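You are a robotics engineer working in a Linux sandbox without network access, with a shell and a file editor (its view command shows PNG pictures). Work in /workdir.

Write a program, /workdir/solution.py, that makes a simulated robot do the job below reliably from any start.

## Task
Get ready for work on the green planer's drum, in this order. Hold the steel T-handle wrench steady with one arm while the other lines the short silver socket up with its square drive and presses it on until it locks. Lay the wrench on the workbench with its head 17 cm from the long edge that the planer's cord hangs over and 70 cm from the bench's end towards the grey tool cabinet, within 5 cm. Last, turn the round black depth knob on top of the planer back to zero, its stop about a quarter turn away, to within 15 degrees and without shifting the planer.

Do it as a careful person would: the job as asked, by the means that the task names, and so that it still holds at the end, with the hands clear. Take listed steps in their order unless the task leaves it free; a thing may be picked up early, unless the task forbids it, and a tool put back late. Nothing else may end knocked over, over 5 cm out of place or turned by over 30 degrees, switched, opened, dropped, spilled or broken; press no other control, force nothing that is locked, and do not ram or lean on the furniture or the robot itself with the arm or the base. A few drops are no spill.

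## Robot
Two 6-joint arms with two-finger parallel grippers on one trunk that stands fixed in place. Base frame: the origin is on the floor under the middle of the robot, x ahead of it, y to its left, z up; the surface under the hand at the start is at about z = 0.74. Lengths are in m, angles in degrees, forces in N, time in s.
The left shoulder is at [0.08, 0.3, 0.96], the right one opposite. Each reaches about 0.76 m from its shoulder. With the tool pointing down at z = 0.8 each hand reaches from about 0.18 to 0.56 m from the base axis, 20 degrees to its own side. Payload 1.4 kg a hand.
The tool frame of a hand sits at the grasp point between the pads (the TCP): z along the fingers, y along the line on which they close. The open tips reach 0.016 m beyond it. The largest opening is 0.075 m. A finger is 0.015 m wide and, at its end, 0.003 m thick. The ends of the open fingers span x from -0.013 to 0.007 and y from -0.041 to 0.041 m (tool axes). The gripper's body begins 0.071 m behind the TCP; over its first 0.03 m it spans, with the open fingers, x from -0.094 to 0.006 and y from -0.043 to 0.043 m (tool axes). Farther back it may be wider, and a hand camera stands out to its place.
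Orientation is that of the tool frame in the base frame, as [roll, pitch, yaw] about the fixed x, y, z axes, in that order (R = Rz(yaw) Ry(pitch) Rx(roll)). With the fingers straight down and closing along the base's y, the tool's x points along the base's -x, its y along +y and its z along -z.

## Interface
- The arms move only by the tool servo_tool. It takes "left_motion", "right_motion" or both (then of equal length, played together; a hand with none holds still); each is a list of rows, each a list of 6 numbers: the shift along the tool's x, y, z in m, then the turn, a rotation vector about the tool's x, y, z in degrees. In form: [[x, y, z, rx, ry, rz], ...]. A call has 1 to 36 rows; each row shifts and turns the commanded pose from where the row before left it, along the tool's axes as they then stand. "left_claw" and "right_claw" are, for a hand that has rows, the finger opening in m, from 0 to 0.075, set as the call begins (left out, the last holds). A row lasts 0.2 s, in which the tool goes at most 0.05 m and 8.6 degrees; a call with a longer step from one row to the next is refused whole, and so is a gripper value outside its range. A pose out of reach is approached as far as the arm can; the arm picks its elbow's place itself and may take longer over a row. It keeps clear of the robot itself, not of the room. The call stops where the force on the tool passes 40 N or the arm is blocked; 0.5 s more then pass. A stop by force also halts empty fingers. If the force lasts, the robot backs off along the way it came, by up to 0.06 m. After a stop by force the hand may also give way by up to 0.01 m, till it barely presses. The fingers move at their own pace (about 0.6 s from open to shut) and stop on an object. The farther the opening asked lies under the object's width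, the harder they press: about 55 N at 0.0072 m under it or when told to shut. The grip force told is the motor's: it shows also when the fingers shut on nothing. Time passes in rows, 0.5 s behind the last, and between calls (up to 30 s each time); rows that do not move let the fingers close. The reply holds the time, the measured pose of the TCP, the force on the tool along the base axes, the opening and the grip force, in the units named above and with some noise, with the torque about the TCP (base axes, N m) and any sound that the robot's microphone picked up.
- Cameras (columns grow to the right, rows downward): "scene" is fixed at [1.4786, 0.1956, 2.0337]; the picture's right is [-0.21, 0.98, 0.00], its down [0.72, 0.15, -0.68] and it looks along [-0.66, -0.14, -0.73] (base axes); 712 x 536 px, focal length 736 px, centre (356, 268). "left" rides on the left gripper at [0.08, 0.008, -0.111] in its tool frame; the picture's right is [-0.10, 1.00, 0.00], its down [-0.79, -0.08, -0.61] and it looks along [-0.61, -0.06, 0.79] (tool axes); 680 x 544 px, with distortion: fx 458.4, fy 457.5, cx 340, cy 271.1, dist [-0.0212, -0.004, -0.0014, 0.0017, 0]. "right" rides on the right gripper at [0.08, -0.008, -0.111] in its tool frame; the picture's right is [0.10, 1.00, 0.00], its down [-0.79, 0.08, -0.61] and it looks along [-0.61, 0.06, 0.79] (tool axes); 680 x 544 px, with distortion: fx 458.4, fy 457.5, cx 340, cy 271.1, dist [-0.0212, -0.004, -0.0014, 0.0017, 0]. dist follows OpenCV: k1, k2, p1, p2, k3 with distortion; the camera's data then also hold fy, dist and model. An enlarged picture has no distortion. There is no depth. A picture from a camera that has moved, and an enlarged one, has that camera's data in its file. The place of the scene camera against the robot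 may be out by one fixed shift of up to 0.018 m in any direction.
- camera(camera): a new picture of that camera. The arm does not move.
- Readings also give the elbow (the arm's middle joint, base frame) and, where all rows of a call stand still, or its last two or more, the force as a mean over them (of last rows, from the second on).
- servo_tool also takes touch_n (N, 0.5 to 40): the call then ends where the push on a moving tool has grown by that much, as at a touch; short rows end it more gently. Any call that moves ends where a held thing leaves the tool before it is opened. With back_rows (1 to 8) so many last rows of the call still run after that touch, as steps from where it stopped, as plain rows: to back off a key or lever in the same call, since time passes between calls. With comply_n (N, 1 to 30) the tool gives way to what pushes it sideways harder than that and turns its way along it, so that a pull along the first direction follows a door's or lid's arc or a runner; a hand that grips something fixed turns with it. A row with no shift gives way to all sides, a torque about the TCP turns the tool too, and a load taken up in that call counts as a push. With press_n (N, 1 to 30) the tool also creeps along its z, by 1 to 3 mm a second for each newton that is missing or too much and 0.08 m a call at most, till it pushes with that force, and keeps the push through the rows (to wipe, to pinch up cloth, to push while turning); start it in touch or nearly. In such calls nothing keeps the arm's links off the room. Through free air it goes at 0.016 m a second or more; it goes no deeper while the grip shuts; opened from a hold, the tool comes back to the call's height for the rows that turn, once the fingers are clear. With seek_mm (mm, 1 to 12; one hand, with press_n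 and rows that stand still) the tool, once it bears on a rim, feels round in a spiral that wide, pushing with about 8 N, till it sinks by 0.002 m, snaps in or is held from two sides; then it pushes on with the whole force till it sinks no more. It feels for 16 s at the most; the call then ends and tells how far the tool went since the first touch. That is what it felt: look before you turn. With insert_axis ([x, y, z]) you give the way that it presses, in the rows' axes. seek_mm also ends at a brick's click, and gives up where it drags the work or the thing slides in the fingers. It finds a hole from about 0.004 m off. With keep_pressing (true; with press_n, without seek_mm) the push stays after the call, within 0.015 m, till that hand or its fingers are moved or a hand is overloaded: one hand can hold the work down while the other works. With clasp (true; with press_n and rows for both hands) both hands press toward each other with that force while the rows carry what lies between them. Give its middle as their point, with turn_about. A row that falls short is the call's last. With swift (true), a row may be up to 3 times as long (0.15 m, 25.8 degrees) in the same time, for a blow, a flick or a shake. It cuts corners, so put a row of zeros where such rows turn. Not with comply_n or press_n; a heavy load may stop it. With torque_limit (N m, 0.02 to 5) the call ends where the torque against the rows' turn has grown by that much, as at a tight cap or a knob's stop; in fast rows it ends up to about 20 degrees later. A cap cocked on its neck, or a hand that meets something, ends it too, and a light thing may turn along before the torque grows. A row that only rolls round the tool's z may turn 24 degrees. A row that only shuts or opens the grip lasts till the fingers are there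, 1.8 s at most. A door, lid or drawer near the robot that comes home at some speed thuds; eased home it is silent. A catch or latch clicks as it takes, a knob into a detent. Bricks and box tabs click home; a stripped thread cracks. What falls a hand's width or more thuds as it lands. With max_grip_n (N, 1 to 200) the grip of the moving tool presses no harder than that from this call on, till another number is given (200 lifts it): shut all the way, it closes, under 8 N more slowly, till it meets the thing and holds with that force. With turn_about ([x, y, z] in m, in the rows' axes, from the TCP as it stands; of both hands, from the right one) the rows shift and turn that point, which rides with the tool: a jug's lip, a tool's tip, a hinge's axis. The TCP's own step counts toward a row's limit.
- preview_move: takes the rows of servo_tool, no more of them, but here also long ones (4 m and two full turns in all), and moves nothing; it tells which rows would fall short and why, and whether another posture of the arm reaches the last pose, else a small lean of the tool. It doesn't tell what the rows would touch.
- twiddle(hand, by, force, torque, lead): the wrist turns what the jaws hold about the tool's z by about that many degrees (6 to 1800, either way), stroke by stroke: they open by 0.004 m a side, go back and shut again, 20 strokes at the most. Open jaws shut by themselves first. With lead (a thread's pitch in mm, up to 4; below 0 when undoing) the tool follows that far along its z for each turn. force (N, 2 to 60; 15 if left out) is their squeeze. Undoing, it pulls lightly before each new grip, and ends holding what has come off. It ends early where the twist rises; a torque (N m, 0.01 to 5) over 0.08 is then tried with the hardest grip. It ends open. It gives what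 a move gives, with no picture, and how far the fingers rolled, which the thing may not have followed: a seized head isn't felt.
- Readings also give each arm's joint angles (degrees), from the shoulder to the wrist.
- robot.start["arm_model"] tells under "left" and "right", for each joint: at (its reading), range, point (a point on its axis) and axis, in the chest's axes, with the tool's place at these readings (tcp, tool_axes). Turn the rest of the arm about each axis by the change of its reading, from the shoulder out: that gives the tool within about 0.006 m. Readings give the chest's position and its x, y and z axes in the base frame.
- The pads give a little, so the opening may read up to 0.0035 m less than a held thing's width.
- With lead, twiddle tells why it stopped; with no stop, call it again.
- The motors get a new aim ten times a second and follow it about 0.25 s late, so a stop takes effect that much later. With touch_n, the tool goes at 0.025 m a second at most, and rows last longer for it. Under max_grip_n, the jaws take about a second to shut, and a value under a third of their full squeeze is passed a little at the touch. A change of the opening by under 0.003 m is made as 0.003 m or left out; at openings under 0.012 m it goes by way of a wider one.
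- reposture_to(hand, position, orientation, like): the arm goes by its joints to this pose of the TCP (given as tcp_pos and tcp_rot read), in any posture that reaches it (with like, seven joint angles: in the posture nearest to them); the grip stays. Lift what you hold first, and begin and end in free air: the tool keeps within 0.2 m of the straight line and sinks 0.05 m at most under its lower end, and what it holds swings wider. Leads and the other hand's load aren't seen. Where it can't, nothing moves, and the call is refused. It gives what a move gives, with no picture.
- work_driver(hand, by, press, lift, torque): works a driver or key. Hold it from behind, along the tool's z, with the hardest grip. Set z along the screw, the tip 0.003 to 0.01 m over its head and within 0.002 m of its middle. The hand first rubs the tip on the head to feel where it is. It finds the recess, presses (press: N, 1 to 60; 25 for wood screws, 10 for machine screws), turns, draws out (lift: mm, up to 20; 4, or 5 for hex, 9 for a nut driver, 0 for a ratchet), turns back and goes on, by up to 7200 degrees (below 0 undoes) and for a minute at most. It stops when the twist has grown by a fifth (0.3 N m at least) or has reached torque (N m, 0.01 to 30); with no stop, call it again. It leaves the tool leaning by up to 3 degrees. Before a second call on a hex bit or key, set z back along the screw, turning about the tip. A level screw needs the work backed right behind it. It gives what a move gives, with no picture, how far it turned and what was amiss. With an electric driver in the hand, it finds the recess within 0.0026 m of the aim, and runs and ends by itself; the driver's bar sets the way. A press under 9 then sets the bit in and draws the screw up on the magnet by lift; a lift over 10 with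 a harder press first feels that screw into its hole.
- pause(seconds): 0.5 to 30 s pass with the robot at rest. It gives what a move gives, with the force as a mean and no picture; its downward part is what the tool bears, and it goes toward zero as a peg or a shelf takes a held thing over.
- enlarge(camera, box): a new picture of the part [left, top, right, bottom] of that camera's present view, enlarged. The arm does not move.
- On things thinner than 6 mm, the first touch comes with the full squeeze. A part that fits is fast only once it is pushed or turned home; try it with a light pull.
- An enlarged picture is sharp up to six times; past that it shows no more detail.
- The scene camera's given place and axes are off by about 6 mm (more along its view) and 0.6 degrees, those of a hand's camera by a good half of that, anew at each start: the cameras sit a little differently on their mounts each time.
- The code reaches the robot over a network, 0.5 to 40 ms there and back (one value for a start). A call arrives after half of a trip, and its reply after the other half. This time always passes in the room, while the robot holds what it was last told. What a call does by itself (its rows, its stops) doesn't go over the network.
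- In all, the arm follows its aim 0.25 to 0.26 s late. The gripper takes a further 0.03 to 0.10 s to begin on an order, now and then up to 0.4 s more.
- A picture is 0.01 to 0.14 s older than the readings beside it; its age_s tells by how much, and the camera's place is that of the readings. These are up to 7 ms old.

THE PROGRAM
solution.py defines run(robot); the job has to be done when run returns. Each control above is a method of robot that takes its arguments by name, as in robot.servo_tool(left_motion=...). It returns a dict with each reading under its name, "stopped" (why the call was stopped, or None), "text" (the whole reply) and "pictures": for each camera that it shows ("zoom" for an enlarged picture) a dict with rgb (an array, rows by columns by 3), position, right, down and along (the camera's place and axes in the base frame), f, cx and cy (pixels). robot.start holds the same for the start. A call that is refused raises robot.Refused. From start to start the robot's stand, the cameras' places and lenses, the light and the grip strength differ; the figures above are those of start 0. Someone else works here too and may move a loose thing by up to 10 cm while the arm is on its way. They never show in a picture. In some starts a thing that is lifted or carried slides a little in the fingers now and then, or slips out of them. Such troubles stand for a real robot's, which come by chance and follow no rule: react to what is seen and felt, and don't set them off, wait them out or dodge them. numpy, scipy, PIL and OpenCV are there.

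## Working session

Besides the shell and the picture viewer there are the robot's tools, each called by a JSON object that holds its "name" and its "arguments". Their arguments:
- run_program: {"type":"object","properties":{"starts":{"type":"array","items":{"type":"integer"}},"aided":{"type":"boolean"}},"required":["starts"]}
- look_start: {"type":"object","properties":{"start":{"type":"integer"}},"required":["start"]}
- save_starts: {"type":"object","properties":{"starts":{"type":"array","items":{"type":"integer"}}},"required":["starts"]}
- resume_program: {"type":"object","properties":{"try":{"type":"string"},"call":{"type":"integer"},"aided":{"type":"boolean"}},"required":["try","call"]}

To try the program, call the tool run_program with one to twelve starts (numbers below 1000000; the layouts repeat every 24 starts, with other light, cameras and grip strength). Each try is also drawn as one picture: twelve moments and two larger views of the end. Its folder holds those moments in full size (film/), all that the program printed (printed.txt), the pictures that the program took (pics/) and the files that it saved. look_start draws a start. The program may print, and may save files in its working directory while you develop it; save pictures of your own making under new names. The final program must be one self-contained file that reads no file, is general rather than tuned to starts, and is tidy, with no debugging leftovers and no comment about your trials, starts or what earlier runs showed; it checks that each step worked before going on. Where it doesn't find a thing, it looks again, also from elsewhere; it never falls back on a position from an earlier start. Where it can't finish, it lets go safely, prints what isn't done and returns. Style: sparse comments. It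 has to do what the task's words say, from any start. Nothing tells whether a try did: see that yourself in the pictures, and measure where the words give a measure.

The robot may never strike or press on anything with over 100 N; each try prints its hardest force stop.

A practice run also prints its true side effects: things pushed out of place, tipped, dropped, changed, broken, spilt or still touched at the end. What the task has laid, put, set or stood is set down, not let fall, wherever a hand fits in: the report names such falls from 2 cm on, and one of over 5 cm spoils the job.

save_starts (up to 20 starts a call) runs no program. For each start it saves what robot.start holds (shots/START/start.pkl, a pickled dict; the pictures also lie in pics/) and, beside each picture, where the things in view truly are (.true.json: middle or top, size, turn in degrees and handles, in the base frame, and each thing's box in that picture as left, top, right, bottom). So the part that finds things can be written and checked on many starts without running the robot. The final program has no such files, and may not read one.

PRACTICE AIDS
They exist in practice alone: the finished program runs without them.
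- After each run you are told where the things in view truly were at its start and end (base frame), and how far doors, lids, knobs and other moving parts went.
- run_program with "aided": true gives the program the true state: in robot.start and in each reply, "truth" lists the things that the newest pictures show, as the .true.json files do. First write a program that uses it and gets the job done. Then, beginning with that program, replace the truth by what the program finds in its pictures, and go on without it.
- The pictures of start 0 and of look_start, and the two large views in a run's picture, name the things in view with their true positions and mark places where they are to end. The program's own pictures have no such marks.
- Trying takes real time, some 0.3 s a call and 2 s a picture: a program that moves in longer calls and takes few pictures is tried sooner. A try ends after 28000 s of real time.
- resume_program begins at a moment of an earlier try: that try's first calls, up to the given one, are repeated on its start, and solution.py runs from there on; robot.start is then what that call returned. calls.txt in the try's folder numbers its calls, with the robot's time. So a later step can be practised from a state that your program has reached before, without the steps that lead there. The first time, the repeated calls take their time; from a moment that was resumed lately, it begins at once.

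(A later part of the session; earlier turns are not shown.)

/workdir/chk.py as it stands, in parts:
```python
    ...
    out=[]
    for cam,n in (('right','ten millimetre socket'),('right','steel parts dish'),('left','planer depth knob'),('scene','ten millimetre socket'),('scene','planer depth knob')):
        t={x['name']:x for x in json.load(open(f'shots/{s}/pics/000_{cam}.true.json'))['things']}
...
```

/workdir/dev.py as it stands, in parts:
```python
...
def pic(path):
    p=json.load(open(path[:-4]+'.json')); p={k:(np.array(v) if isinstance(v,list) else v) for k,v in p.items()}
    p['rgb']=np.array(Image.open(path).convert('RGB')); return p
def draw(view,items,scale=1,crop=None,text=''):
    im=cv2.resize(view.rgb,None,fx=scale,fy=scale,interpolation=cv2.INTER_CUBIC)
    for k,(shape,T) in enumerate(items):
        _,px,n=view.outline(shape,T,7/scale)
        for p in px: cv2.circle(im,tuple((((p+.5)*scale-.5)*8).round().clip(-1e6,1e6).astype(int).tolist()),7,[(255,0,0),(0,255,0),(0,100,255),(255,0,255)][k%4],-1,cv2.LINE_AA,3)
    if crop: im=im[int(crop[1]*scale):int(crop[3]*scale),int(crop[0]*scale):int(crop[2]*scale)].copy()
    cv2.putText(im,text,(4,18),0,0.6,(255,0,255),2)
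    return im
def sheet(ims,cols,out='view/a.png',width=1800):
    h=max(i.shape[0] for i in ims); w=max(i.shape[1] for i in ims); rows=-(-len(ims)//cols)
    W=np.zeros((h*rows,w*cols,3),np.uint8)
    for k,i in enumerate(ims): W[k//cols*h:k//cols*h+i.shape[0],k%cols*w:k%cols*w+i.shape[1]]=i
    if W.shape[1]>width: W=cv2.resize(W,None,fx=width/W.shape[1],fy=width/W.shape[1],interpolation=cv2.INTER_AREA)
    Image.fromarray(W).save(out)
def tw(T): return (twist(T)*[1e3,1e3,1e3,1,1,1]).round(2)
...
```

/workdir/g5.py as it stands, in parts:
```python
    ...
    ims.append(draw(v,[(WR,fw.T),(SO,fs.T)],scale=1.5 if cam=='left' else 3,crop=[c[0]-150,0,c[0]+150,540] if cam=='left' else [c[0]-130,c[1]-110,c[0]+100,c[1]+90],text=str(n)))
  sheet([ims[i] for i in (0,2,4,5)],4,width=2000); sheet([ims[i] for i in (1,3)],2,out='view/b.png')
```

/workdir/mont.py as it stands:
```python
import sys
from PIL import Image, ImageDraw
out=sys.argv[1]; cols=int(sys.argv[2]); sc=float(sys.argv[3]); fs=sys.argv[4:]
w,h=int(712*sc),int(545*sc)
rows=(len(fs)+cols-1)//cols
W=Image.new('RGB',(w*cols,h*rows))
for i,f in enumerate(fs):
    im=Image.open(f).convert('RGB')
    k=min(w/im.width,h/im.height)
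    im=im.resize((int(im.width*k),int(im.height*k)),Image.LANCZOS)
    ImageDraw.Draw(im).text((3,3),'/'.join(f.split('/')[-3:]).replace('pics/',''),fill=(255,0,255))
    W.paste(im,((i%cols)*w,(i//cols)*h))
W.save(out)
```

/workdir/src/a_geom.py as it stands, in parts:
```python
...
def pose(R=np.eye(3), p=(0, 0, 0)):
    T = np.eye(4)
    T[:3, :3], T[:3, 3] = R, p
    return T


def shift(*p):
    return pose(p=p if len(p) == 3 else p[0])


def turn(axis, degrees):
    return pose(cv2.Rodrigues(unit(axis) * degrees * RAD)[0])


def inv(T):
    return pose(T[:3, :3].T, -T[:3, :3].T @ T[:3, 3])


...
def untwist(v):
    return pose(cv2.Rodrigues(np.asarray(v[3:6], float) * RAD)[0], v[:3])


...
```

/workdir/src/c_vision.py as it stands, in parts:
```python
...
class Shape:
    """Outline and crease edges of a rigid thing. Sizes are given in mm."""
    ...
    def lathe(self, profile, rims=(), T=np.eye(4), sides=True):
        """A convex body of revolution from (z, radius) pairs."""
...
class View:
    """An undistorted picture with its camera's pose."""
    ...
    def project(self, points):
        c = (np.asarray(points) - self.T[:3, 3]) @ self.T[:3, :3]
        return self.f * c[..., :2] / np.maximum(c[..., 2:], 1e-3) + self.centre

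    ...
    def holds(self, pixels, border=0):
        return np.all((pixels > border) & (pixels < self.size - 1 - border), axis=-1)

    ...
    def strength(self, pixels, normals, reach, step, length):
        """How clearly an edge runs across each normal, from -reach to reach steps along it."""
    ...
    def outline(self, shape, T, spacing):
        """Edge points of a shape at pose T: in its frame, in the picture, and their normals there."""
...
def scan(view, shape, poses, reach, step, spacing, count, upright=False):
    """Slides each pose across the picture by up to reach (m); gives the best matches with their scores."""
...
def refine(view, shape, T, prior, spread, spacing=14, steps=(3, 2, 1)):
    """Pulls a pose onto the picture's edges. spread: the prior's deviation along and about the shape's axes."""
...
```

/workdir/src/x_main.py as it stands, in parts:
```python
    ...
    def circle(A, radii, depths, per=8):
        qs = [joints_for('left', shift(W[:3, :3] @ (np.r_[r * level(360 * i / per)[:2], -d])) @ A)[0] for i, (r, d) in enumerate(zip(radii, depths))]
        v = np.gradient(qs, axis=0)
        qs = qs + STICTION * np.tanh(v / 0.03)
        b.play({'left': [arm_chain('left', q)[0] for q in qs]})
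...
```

View /workdir/view/a.png

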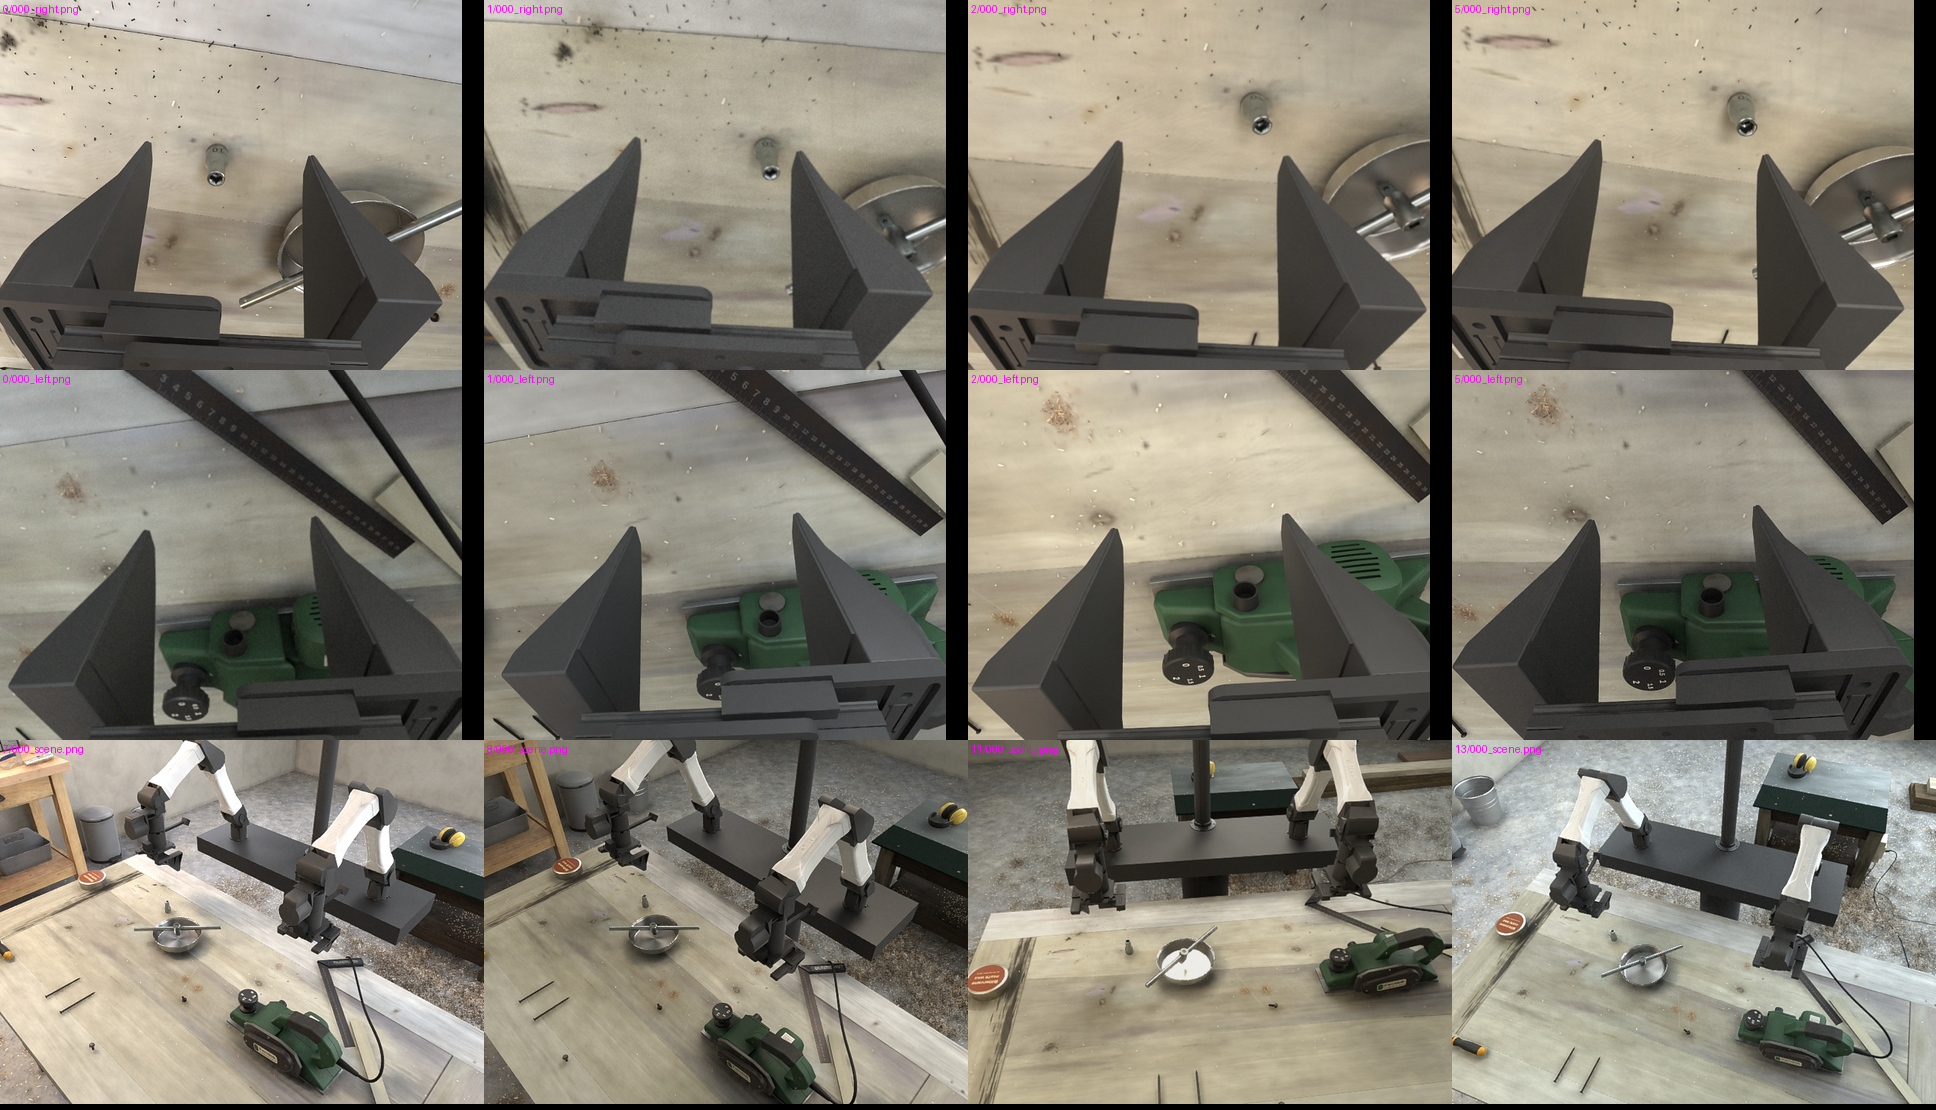

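```bash
cd /workdir; export OMP_NUM_THREADS=1 OPENBLAS_NUM_THREADS=1; cat > g6.py <<'E'
exec(open('dev.py').read())
ims=[]
for n in range(32):
    v=View(pic(f'shots/{n}/pics/000_scene.png'))
    T={t['name']:t for t in (lambda j:j if isinstance(j,list) else j.get('things',j))(json.load(open(f'shots/{n}/pics/000_scene.true.json')))}
    s=np.array(T['steel parts dish']['centre']); x0,y0=s[0]-0.30,s[1]-0.57
    im=v.rgb.copy()
    for p in [(x0,y0+t,0.74) for t in np.arange(0,1.5,0.1)]+[(x0+t,y0,0.74) for t in np.arange(0,0.6,0.1)]:
        cv2.circle(im,tuple(v.project(p).astype(int).tolist()),3,(255,0,0),-1)
    cv2.putText(im,str(n),(4,30),0,1,(255,0,255),2)
    ims.append(im)
sheet(ims[:16],4,width=2000); sheet(ims[16:],4,out='view/b.png',width=2000)
E
python g6.py
```

```text
(no output)
```

View /workdir/view/b.png

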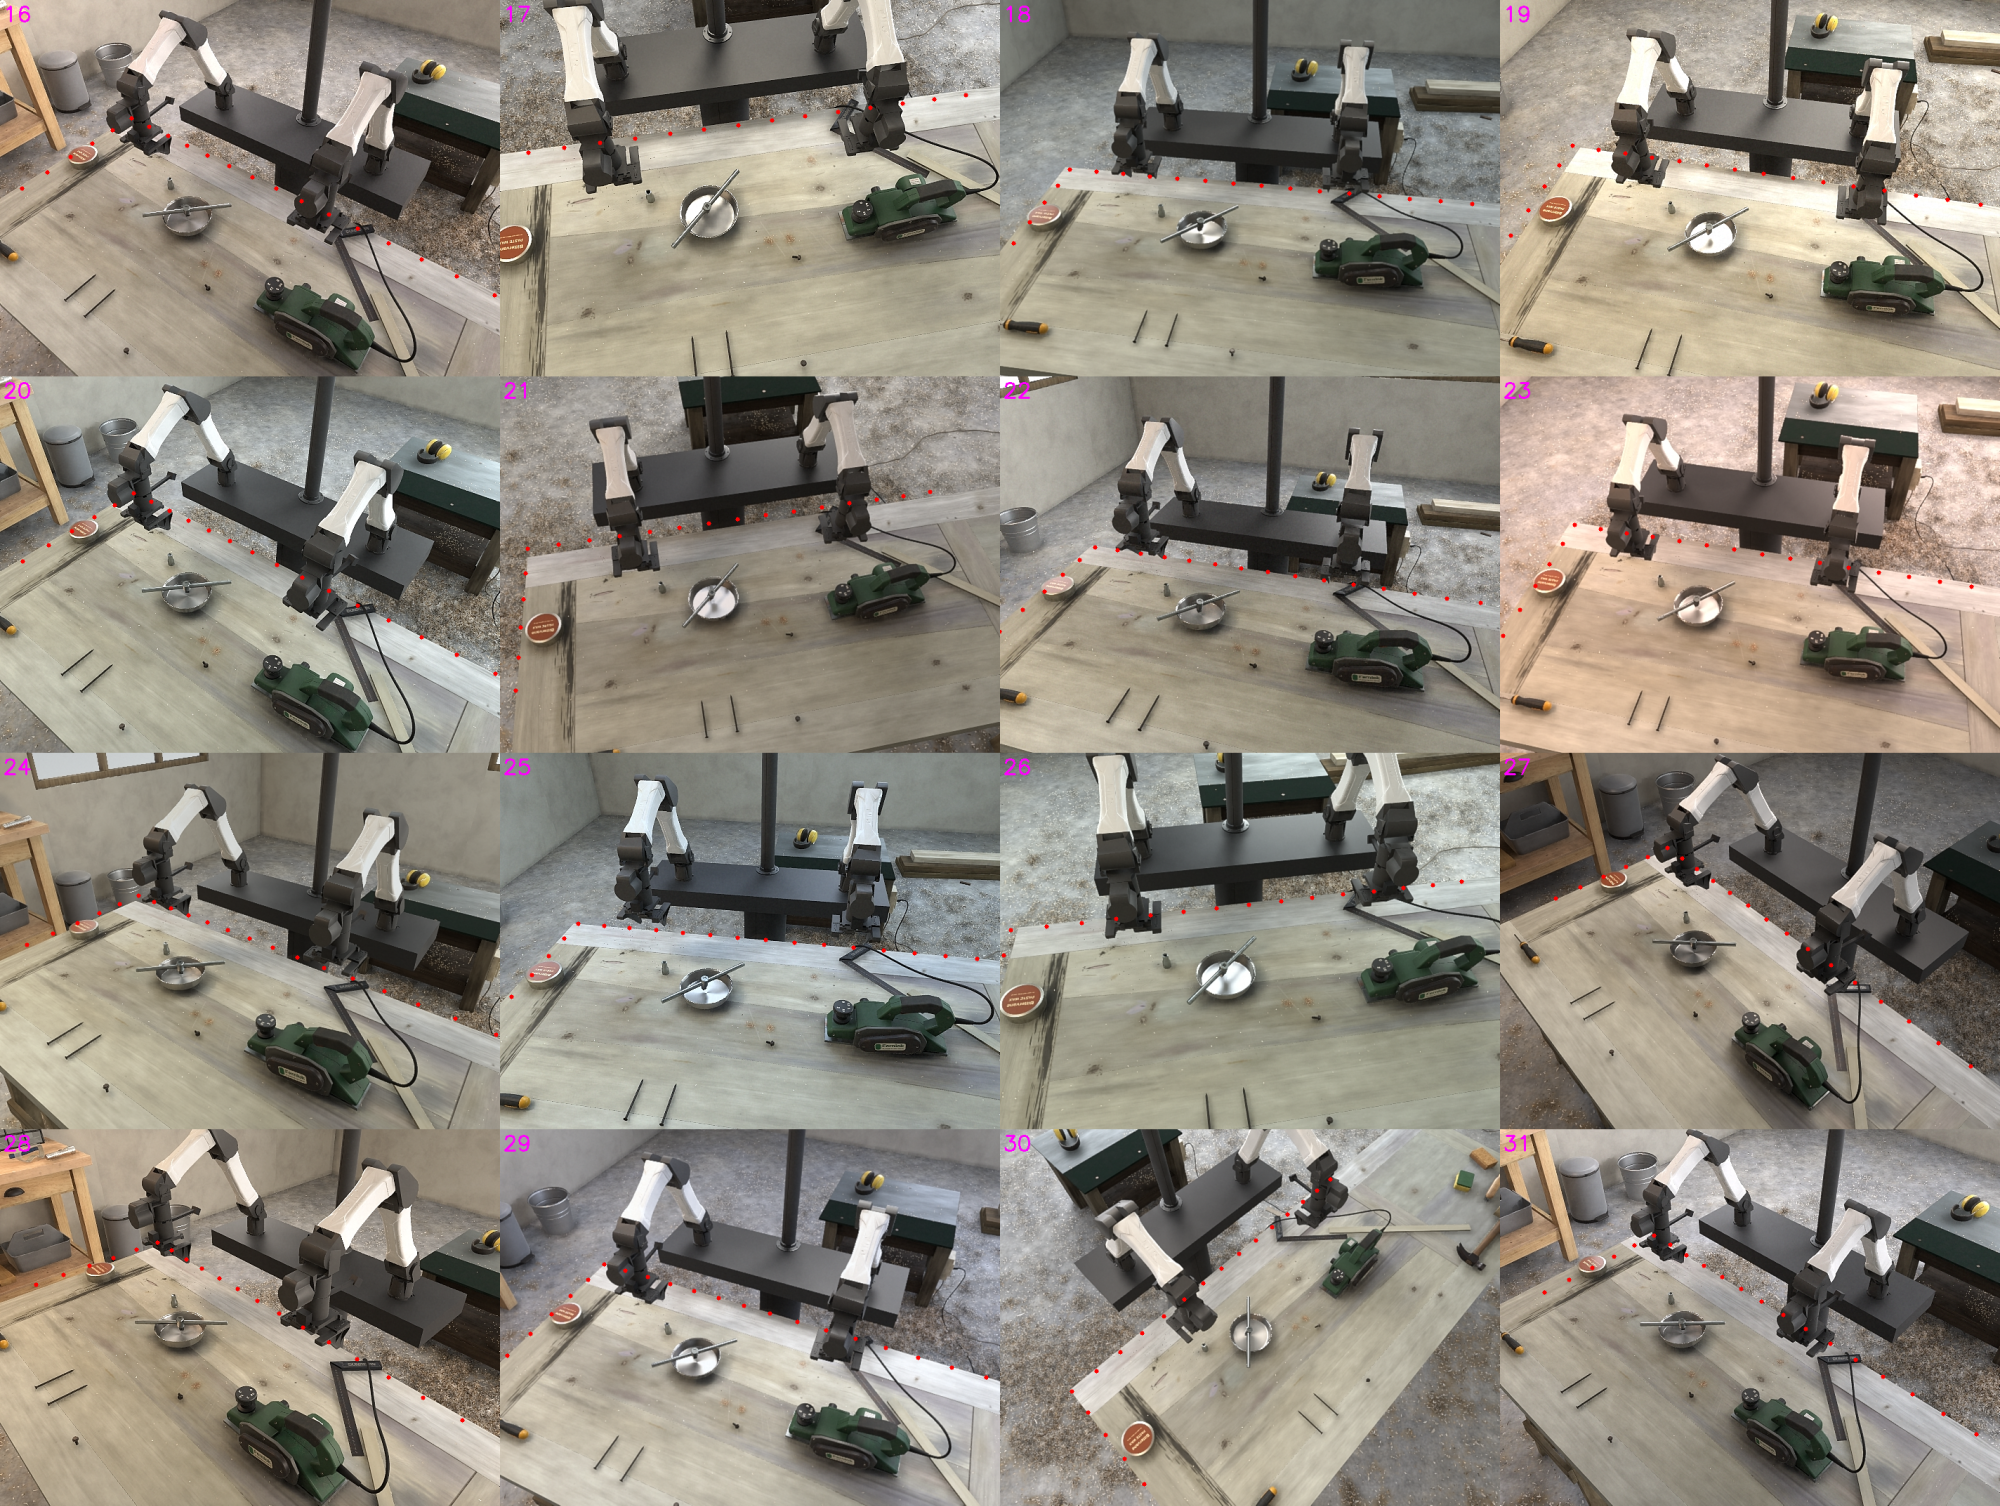

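```bash
cd /workdir; python mont.py view/a.png 3 0.9 runs/004_start0/pics/00{1,2,3,4,5}_zoom.png runs/008_start0/pics/124_zoom.png runs/006_start0/pics/0{38,46,11}_zoom.png
```

```text
(no output)
```

View /workdir/view/a.png

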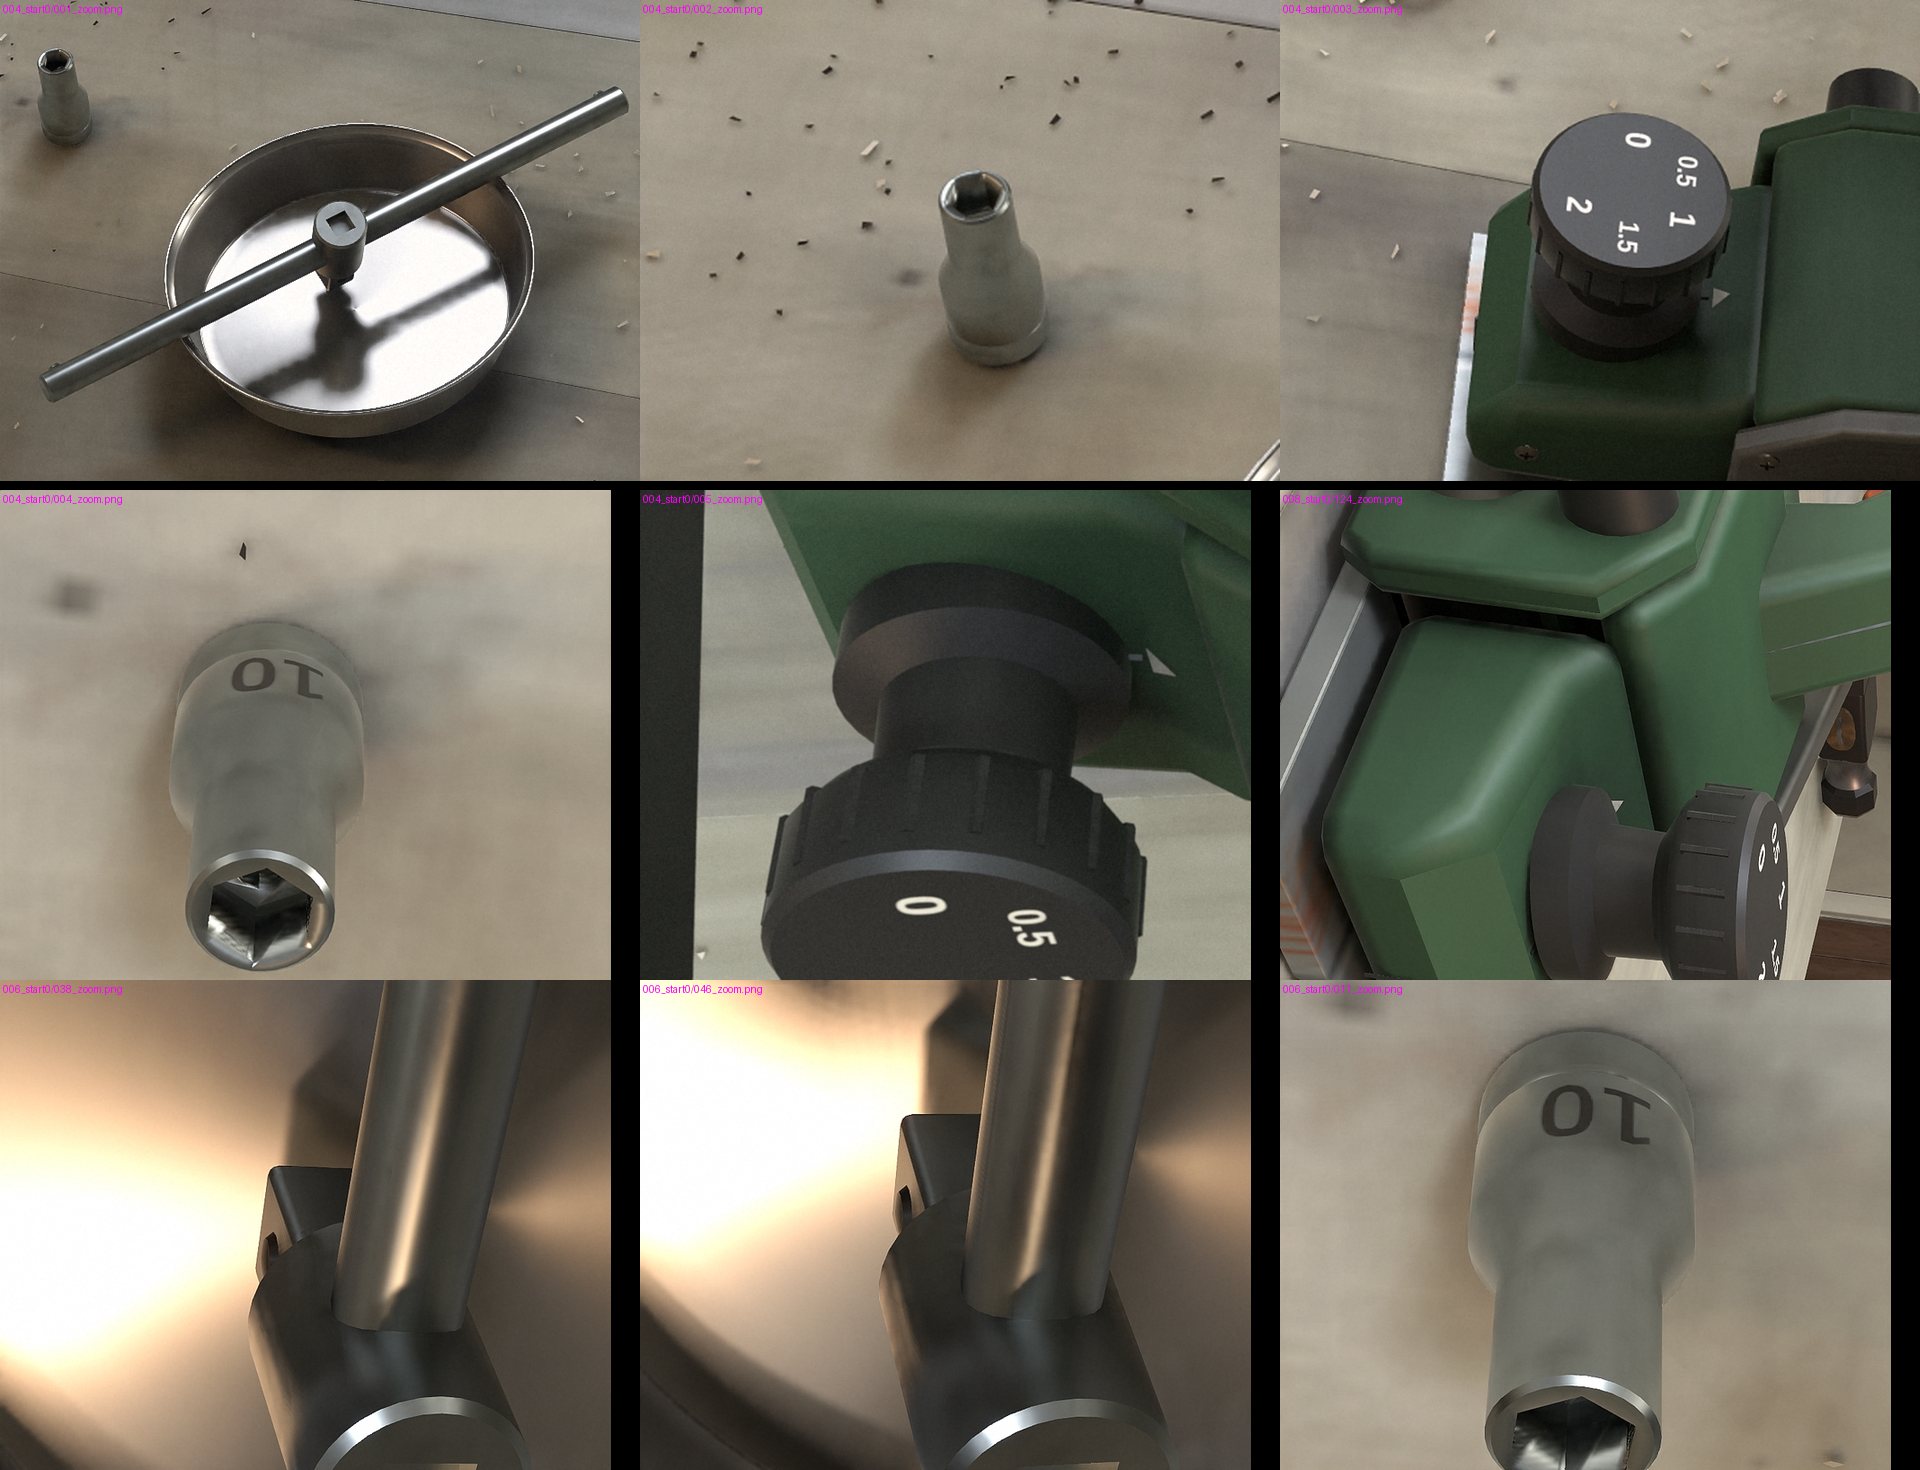

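```bash
cd /workdir; python - <<'E'
import json
j=json.load(open('shots/0/pics/000_scene.true.json'))
j=j if isinstance(j,list) else j.get('things',j)
for t in j: print(t)
E
cat runs/004_start0/pics/003_zoom.json | head -40 | tr -d '\n '
```

```text
{'name': 'sliding t-handle', 'centre': [0.543, -0.157, 0.781], 'size': [0.022, 0.022, 0.048], 'yaw': -45.0, 'tilt': 165, 'foot_top_z': [0.756, 0.807], 'box': [283, 318, 294, 335]}
{'name': 'workbench middle', 'top': [0.55, 0.03, 0.74], 'size': [1.12, 0.48], 'yaw': -90.0}
{'name': 'planer depth knob', 'centre': [0.633, 0.222, 0.814], 'handles': [[0.633, 0.222, 0.826]], 'moves': 'turns', 'axis': [0.0, 0.0, 1.0], 'pivot': [0.633, 0.222, 0.8], 'now': 90.0, 'shut_open': [0.0, 240.0], 'box': [448, 365, 473, 396]}
{'name': 'ten millimetre socket', 'centre': [0.47, -0.3, 0.762], 'size': [0.022, 0.022, 0.044], 'yaw': -90.0, 'tilt': 0, 'foot_top_z': [0.74, 0.784], 'box': [232, 289, 242, 307]}
{'name': 'try square', 'centre': [0.381, 0.384, 0.744], 'size': [0.299, 0.135, 0.012], 'yaw': 48.0, 'tilt': 1, 'foot_top_z': [0.735, 0.753], 'box': [473, 285, 577, 370]}
{'name': 't-handle bar', 'centre': [0.543, -0.154, 0.788], 'moves': 'slides', 'axis': [0.71, -0.71, 0.0], 'now': -0.0, 'shut_open': [0.115, -0.111], 'box': [232, 296, 343, 355]}
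{'name': 'steel parts dish', 'centre': [0.55, -0.15, 0.761], 'size': [0.15, 0.146, 0.042], 'yaw': -90.0, 'tilt': 0, 'foot_top_z': [0.74, 0.782], 'box': [256, 303, 325, 362]}
{'name': 'electric planer', 'centre': [0.624, 0.358, 0.813], 'size': [0.339, 0.144, 0.146], 'yaw': -89.0, 'tilt': 0, 'foot_top_z': [0.74, 0.886], 'box': [440, 358, 621, 437]}
{'name': 'planer front shoe', 'centre': [0.633, 0.228, 0.744], 'moves': 'slides', 'axis': [0.0, 0.0, 1.0], 'now': 0.0007, 'shut_open': [0.0, 0.002], 'box': [437, 380, 472, 420]}
{'name': 'wax tin lid', 'centre': [0.55, -0.65, 0.767], 'size': [0.104, 0.104, 0.01], 'yaw': -90.0, 'tilt': 0, 'foot_top_z': [0.762, 0.772], 'box': [54, 282, 101, 319]}
{'name': 'wax tin', 'centre': [0.55, -0.65, 0.755], 'size': [0.1, 0.1, 0.03], 'yaw': -90.0, 'tilt': 0, 'foot_top_z': [0.74, 0.769], 'box': [59, 297, 103, 324]}
{'name': 'clamp bolt', 'centre': [0.698, 0.049, 0.745], 'size': [0.014, 0.014, 0.021], 'yaw': -64.0, 'tilt': 76, 'foot_top_z': [0.734, 0.756], 'box': [364, 409, 374, 416]}
{"position":[1.4786,0.1956,2.0337],"right":[-0.2068,0.9784,0.0],"down":[0.7183,0.1518,-0.6789],"along":[-0.6642,-0.1404,-0.7342],"f":6553.3,"cx":-542.9,"cy":-737.7,"age_s":0.053}
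```

```bash
cd /workdir; export OMP_NUM_THREADS=1 OPENBLAS_NUM_THREADS=1; cat > cal.py <<'E'
exec(open('dev.py').read())
cv2.setNumThreads(1)
from scipy.spatial import cKDTree
from scipy.optimize import least_squares
def measure(v,shape,T,reach=4,step=1,spacing=6):
    _,px,n=v.outline(shape,T,spacing); k=v.holds(px,4); px,n=px[k],n[k]
    s=v.strength(px,n,reach,step,spacing); rows=np.arange(len(px))
    i=1+(s*np.exp(-np.arange(-reach,reach+1)**2/(reach**2)))[:,1:-1].argmax(1)
    a,b,c=(s[rows,i+k] for k in(-1,0,1)); miss=i-reach+np.clip((c-a)/(2*np.maximum(2*b-a-c,1e-3)),-1,1)
    k=b>0.3
    return (px+n*miss[:,None]*step)[k],n[k],b[k]
def resid(v,shape,T,M):
    _,px,n=v.outline(shape,T,3)
    key=lambda p,n:np.c_[p,8*(n[:,0]**2-n[:,1]**2),16*n[:,0]*n[:,1]]
    d,j=cKDTree(key(px,n)).query(key(M[0],M[1]))
    return ((M[0]-px[j])*n[j]).sum(1)*np.sign((n[j]*M[1]).sum(1))*M[2]
def bundle(D,make,P,free,rounds=(3,2,1,1,1),prior=0.5):
    """D: list of dict(v,T,kind); make(P,kind)->shape"""
    P0=dict(P)
    for step in rounds:
        for it in range(2):
            S={k:make(P,k) for k in {d['kind'] for d in D}}
            SP=[{k:make(dict(P,**{f:P[f]+0.02}),k) for k in S} for f in free]
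            H=np.eye(len(free))/prior**2*0.25; g=-np.array([P[f]-P0[f] for f in free])/prior**2*0.25; keep=[]
            for d in D:
                v,T=d['v'],d['T']
                M=measure(v,S[d['kind']],T,3,step)
                r=resid(v,S[d['kind']],T,M)
                h=np.array([2e-5]*3+[.05]*3)
                A=np.array([(resid(v,S[d['kind']],T@untwist(e*h),M)-r) for e in np.eye(6)]).T
                B=np.array([(resid(v,s[d['kind']],T,M)-r)/0.02 for s in SP]).T
                bad=(abs(A).max(1)>1.5)|(abs(B).max(1)*0.02>1.0)
                w=(~bad)/(1+(r/(0.6*step))**2)
                Haa=(A.T*w)@A+np.diag((h/([.003]*3+[3]*3))**2); Hab=(A.T*w)@B; ga=-(A.T*w)@r
                K=np.linalg.solve(Haa,np.c_[Hab,ga])
                H+=(B.T*w)@B-Hab.T@K[:,:-1]; g+=-(B.T*w)@r-Hab.T@K[:,-1]
                keep.append((K,h)); d['rms']=np.sqrt((w*r*r).sum()/w.sum()); d['n']=len(r)
            dp=np.linalg.solve(H,g)
            for f,x in zip(free,dp): P[f]=round(float(P[f]+x),3)
            for d,(K,h) in zip(D,keep): d['T']=d['T']@untwist((K[:,-1]-K[:,:-1]@dp)*h)
        print({f:P[f] for f in free},np.round([d['rms'] for d in D],2),flush=True)
    print('sd',dict(zip(free,np.sqrt(np.diag(np.linalg.inv(H))).round(2).tolist())))
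    return P
def search(v,shape,T0,reach,turns,scales,spread,k=4,n=14):
    eye=v.T[:3,3]
    poses=[pose((T0@t)[:3,:3],eye+s*(T0[:3,3]-eye)) for t in turns for s in scales]
    c=scan(v,shape,poses,reach,k,3*k,n)
    return max([refine(v,shape,T,pose(T0[:3,:3],T[:3,3]),spread,steps=(k,2,1),spacing=3*k) for s,T in c],key=lambda f:f.score)
def tilts(a,b=None,c=(0,)):
    return [turn(X,x)@turn(Y,y)@turn(Z,z) for x in a for y in (b or a) for z in c]
E
cat > g7.py <<'E'
exec(open('cal.py').read())
def knob(P,kind):
    g=type('g',(),P)
    s=Shape().lathe([(-g.zc,g.rn),(-g.zr,g.R),(-g.cz,g.R),(0,g.R-g.c)],[(0,g.R-g.c),(-g.cz,g.R),(-g.zr,g.R)])
    s.lathe([(-g.zn,g.rn),(-g.zc,g.rn)],[(-g.zn,g.rn)])
    s.lathe([(-g.zb,g.rb),(-g.zd,g.rb),(-g.zn,g.rn)],[(-g.zd,g.rb),(-g.zb,g.rb)])
    return s
P=dict(R=22,c=1.5,cz=1.5,zr=14,zc=19,rn=13,zn=31,zd=35,rb=20,zb=42)
D=[]
for f,k in (('004_start0/pics/003',3),('004_start0/pics/005',6),('008_start0/pics/124',4),('007_start0/pics/122',6)):
    v=View(pic(f'runs/{f}_zoom.png'))
    fit=search(v,knob(P,0),shift(.633,.222,.83),0.05 if k>3 else 0.02,tilts((-4,0,4)),(.94,1,1.06),[.01]*3+[3,3,.01],k)
    print(fit.score,tw(fit.T)); D.append(dict(v=v,T=fit.T,kind=0))
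sheet([draw(d['v'],[(knob(P,0),d['T'])]) for d in D],2,out='view/b.png',width=1400)
E
python g7.py
```

```text
0.38386474859848607 [685.94 225.   915.14  -1.79   0.17  -0.  ]
0.2764280488396135 [622.31 227.98 850.41   0.04  -1.27  -0.  ]
0.43515123642542486 [607.58 204.66 864.21   2.82  -0.95   0.  ]
0.26827038545884013 [615.46 212.49 861.15   3.3   -1.6   -0.  ]
```

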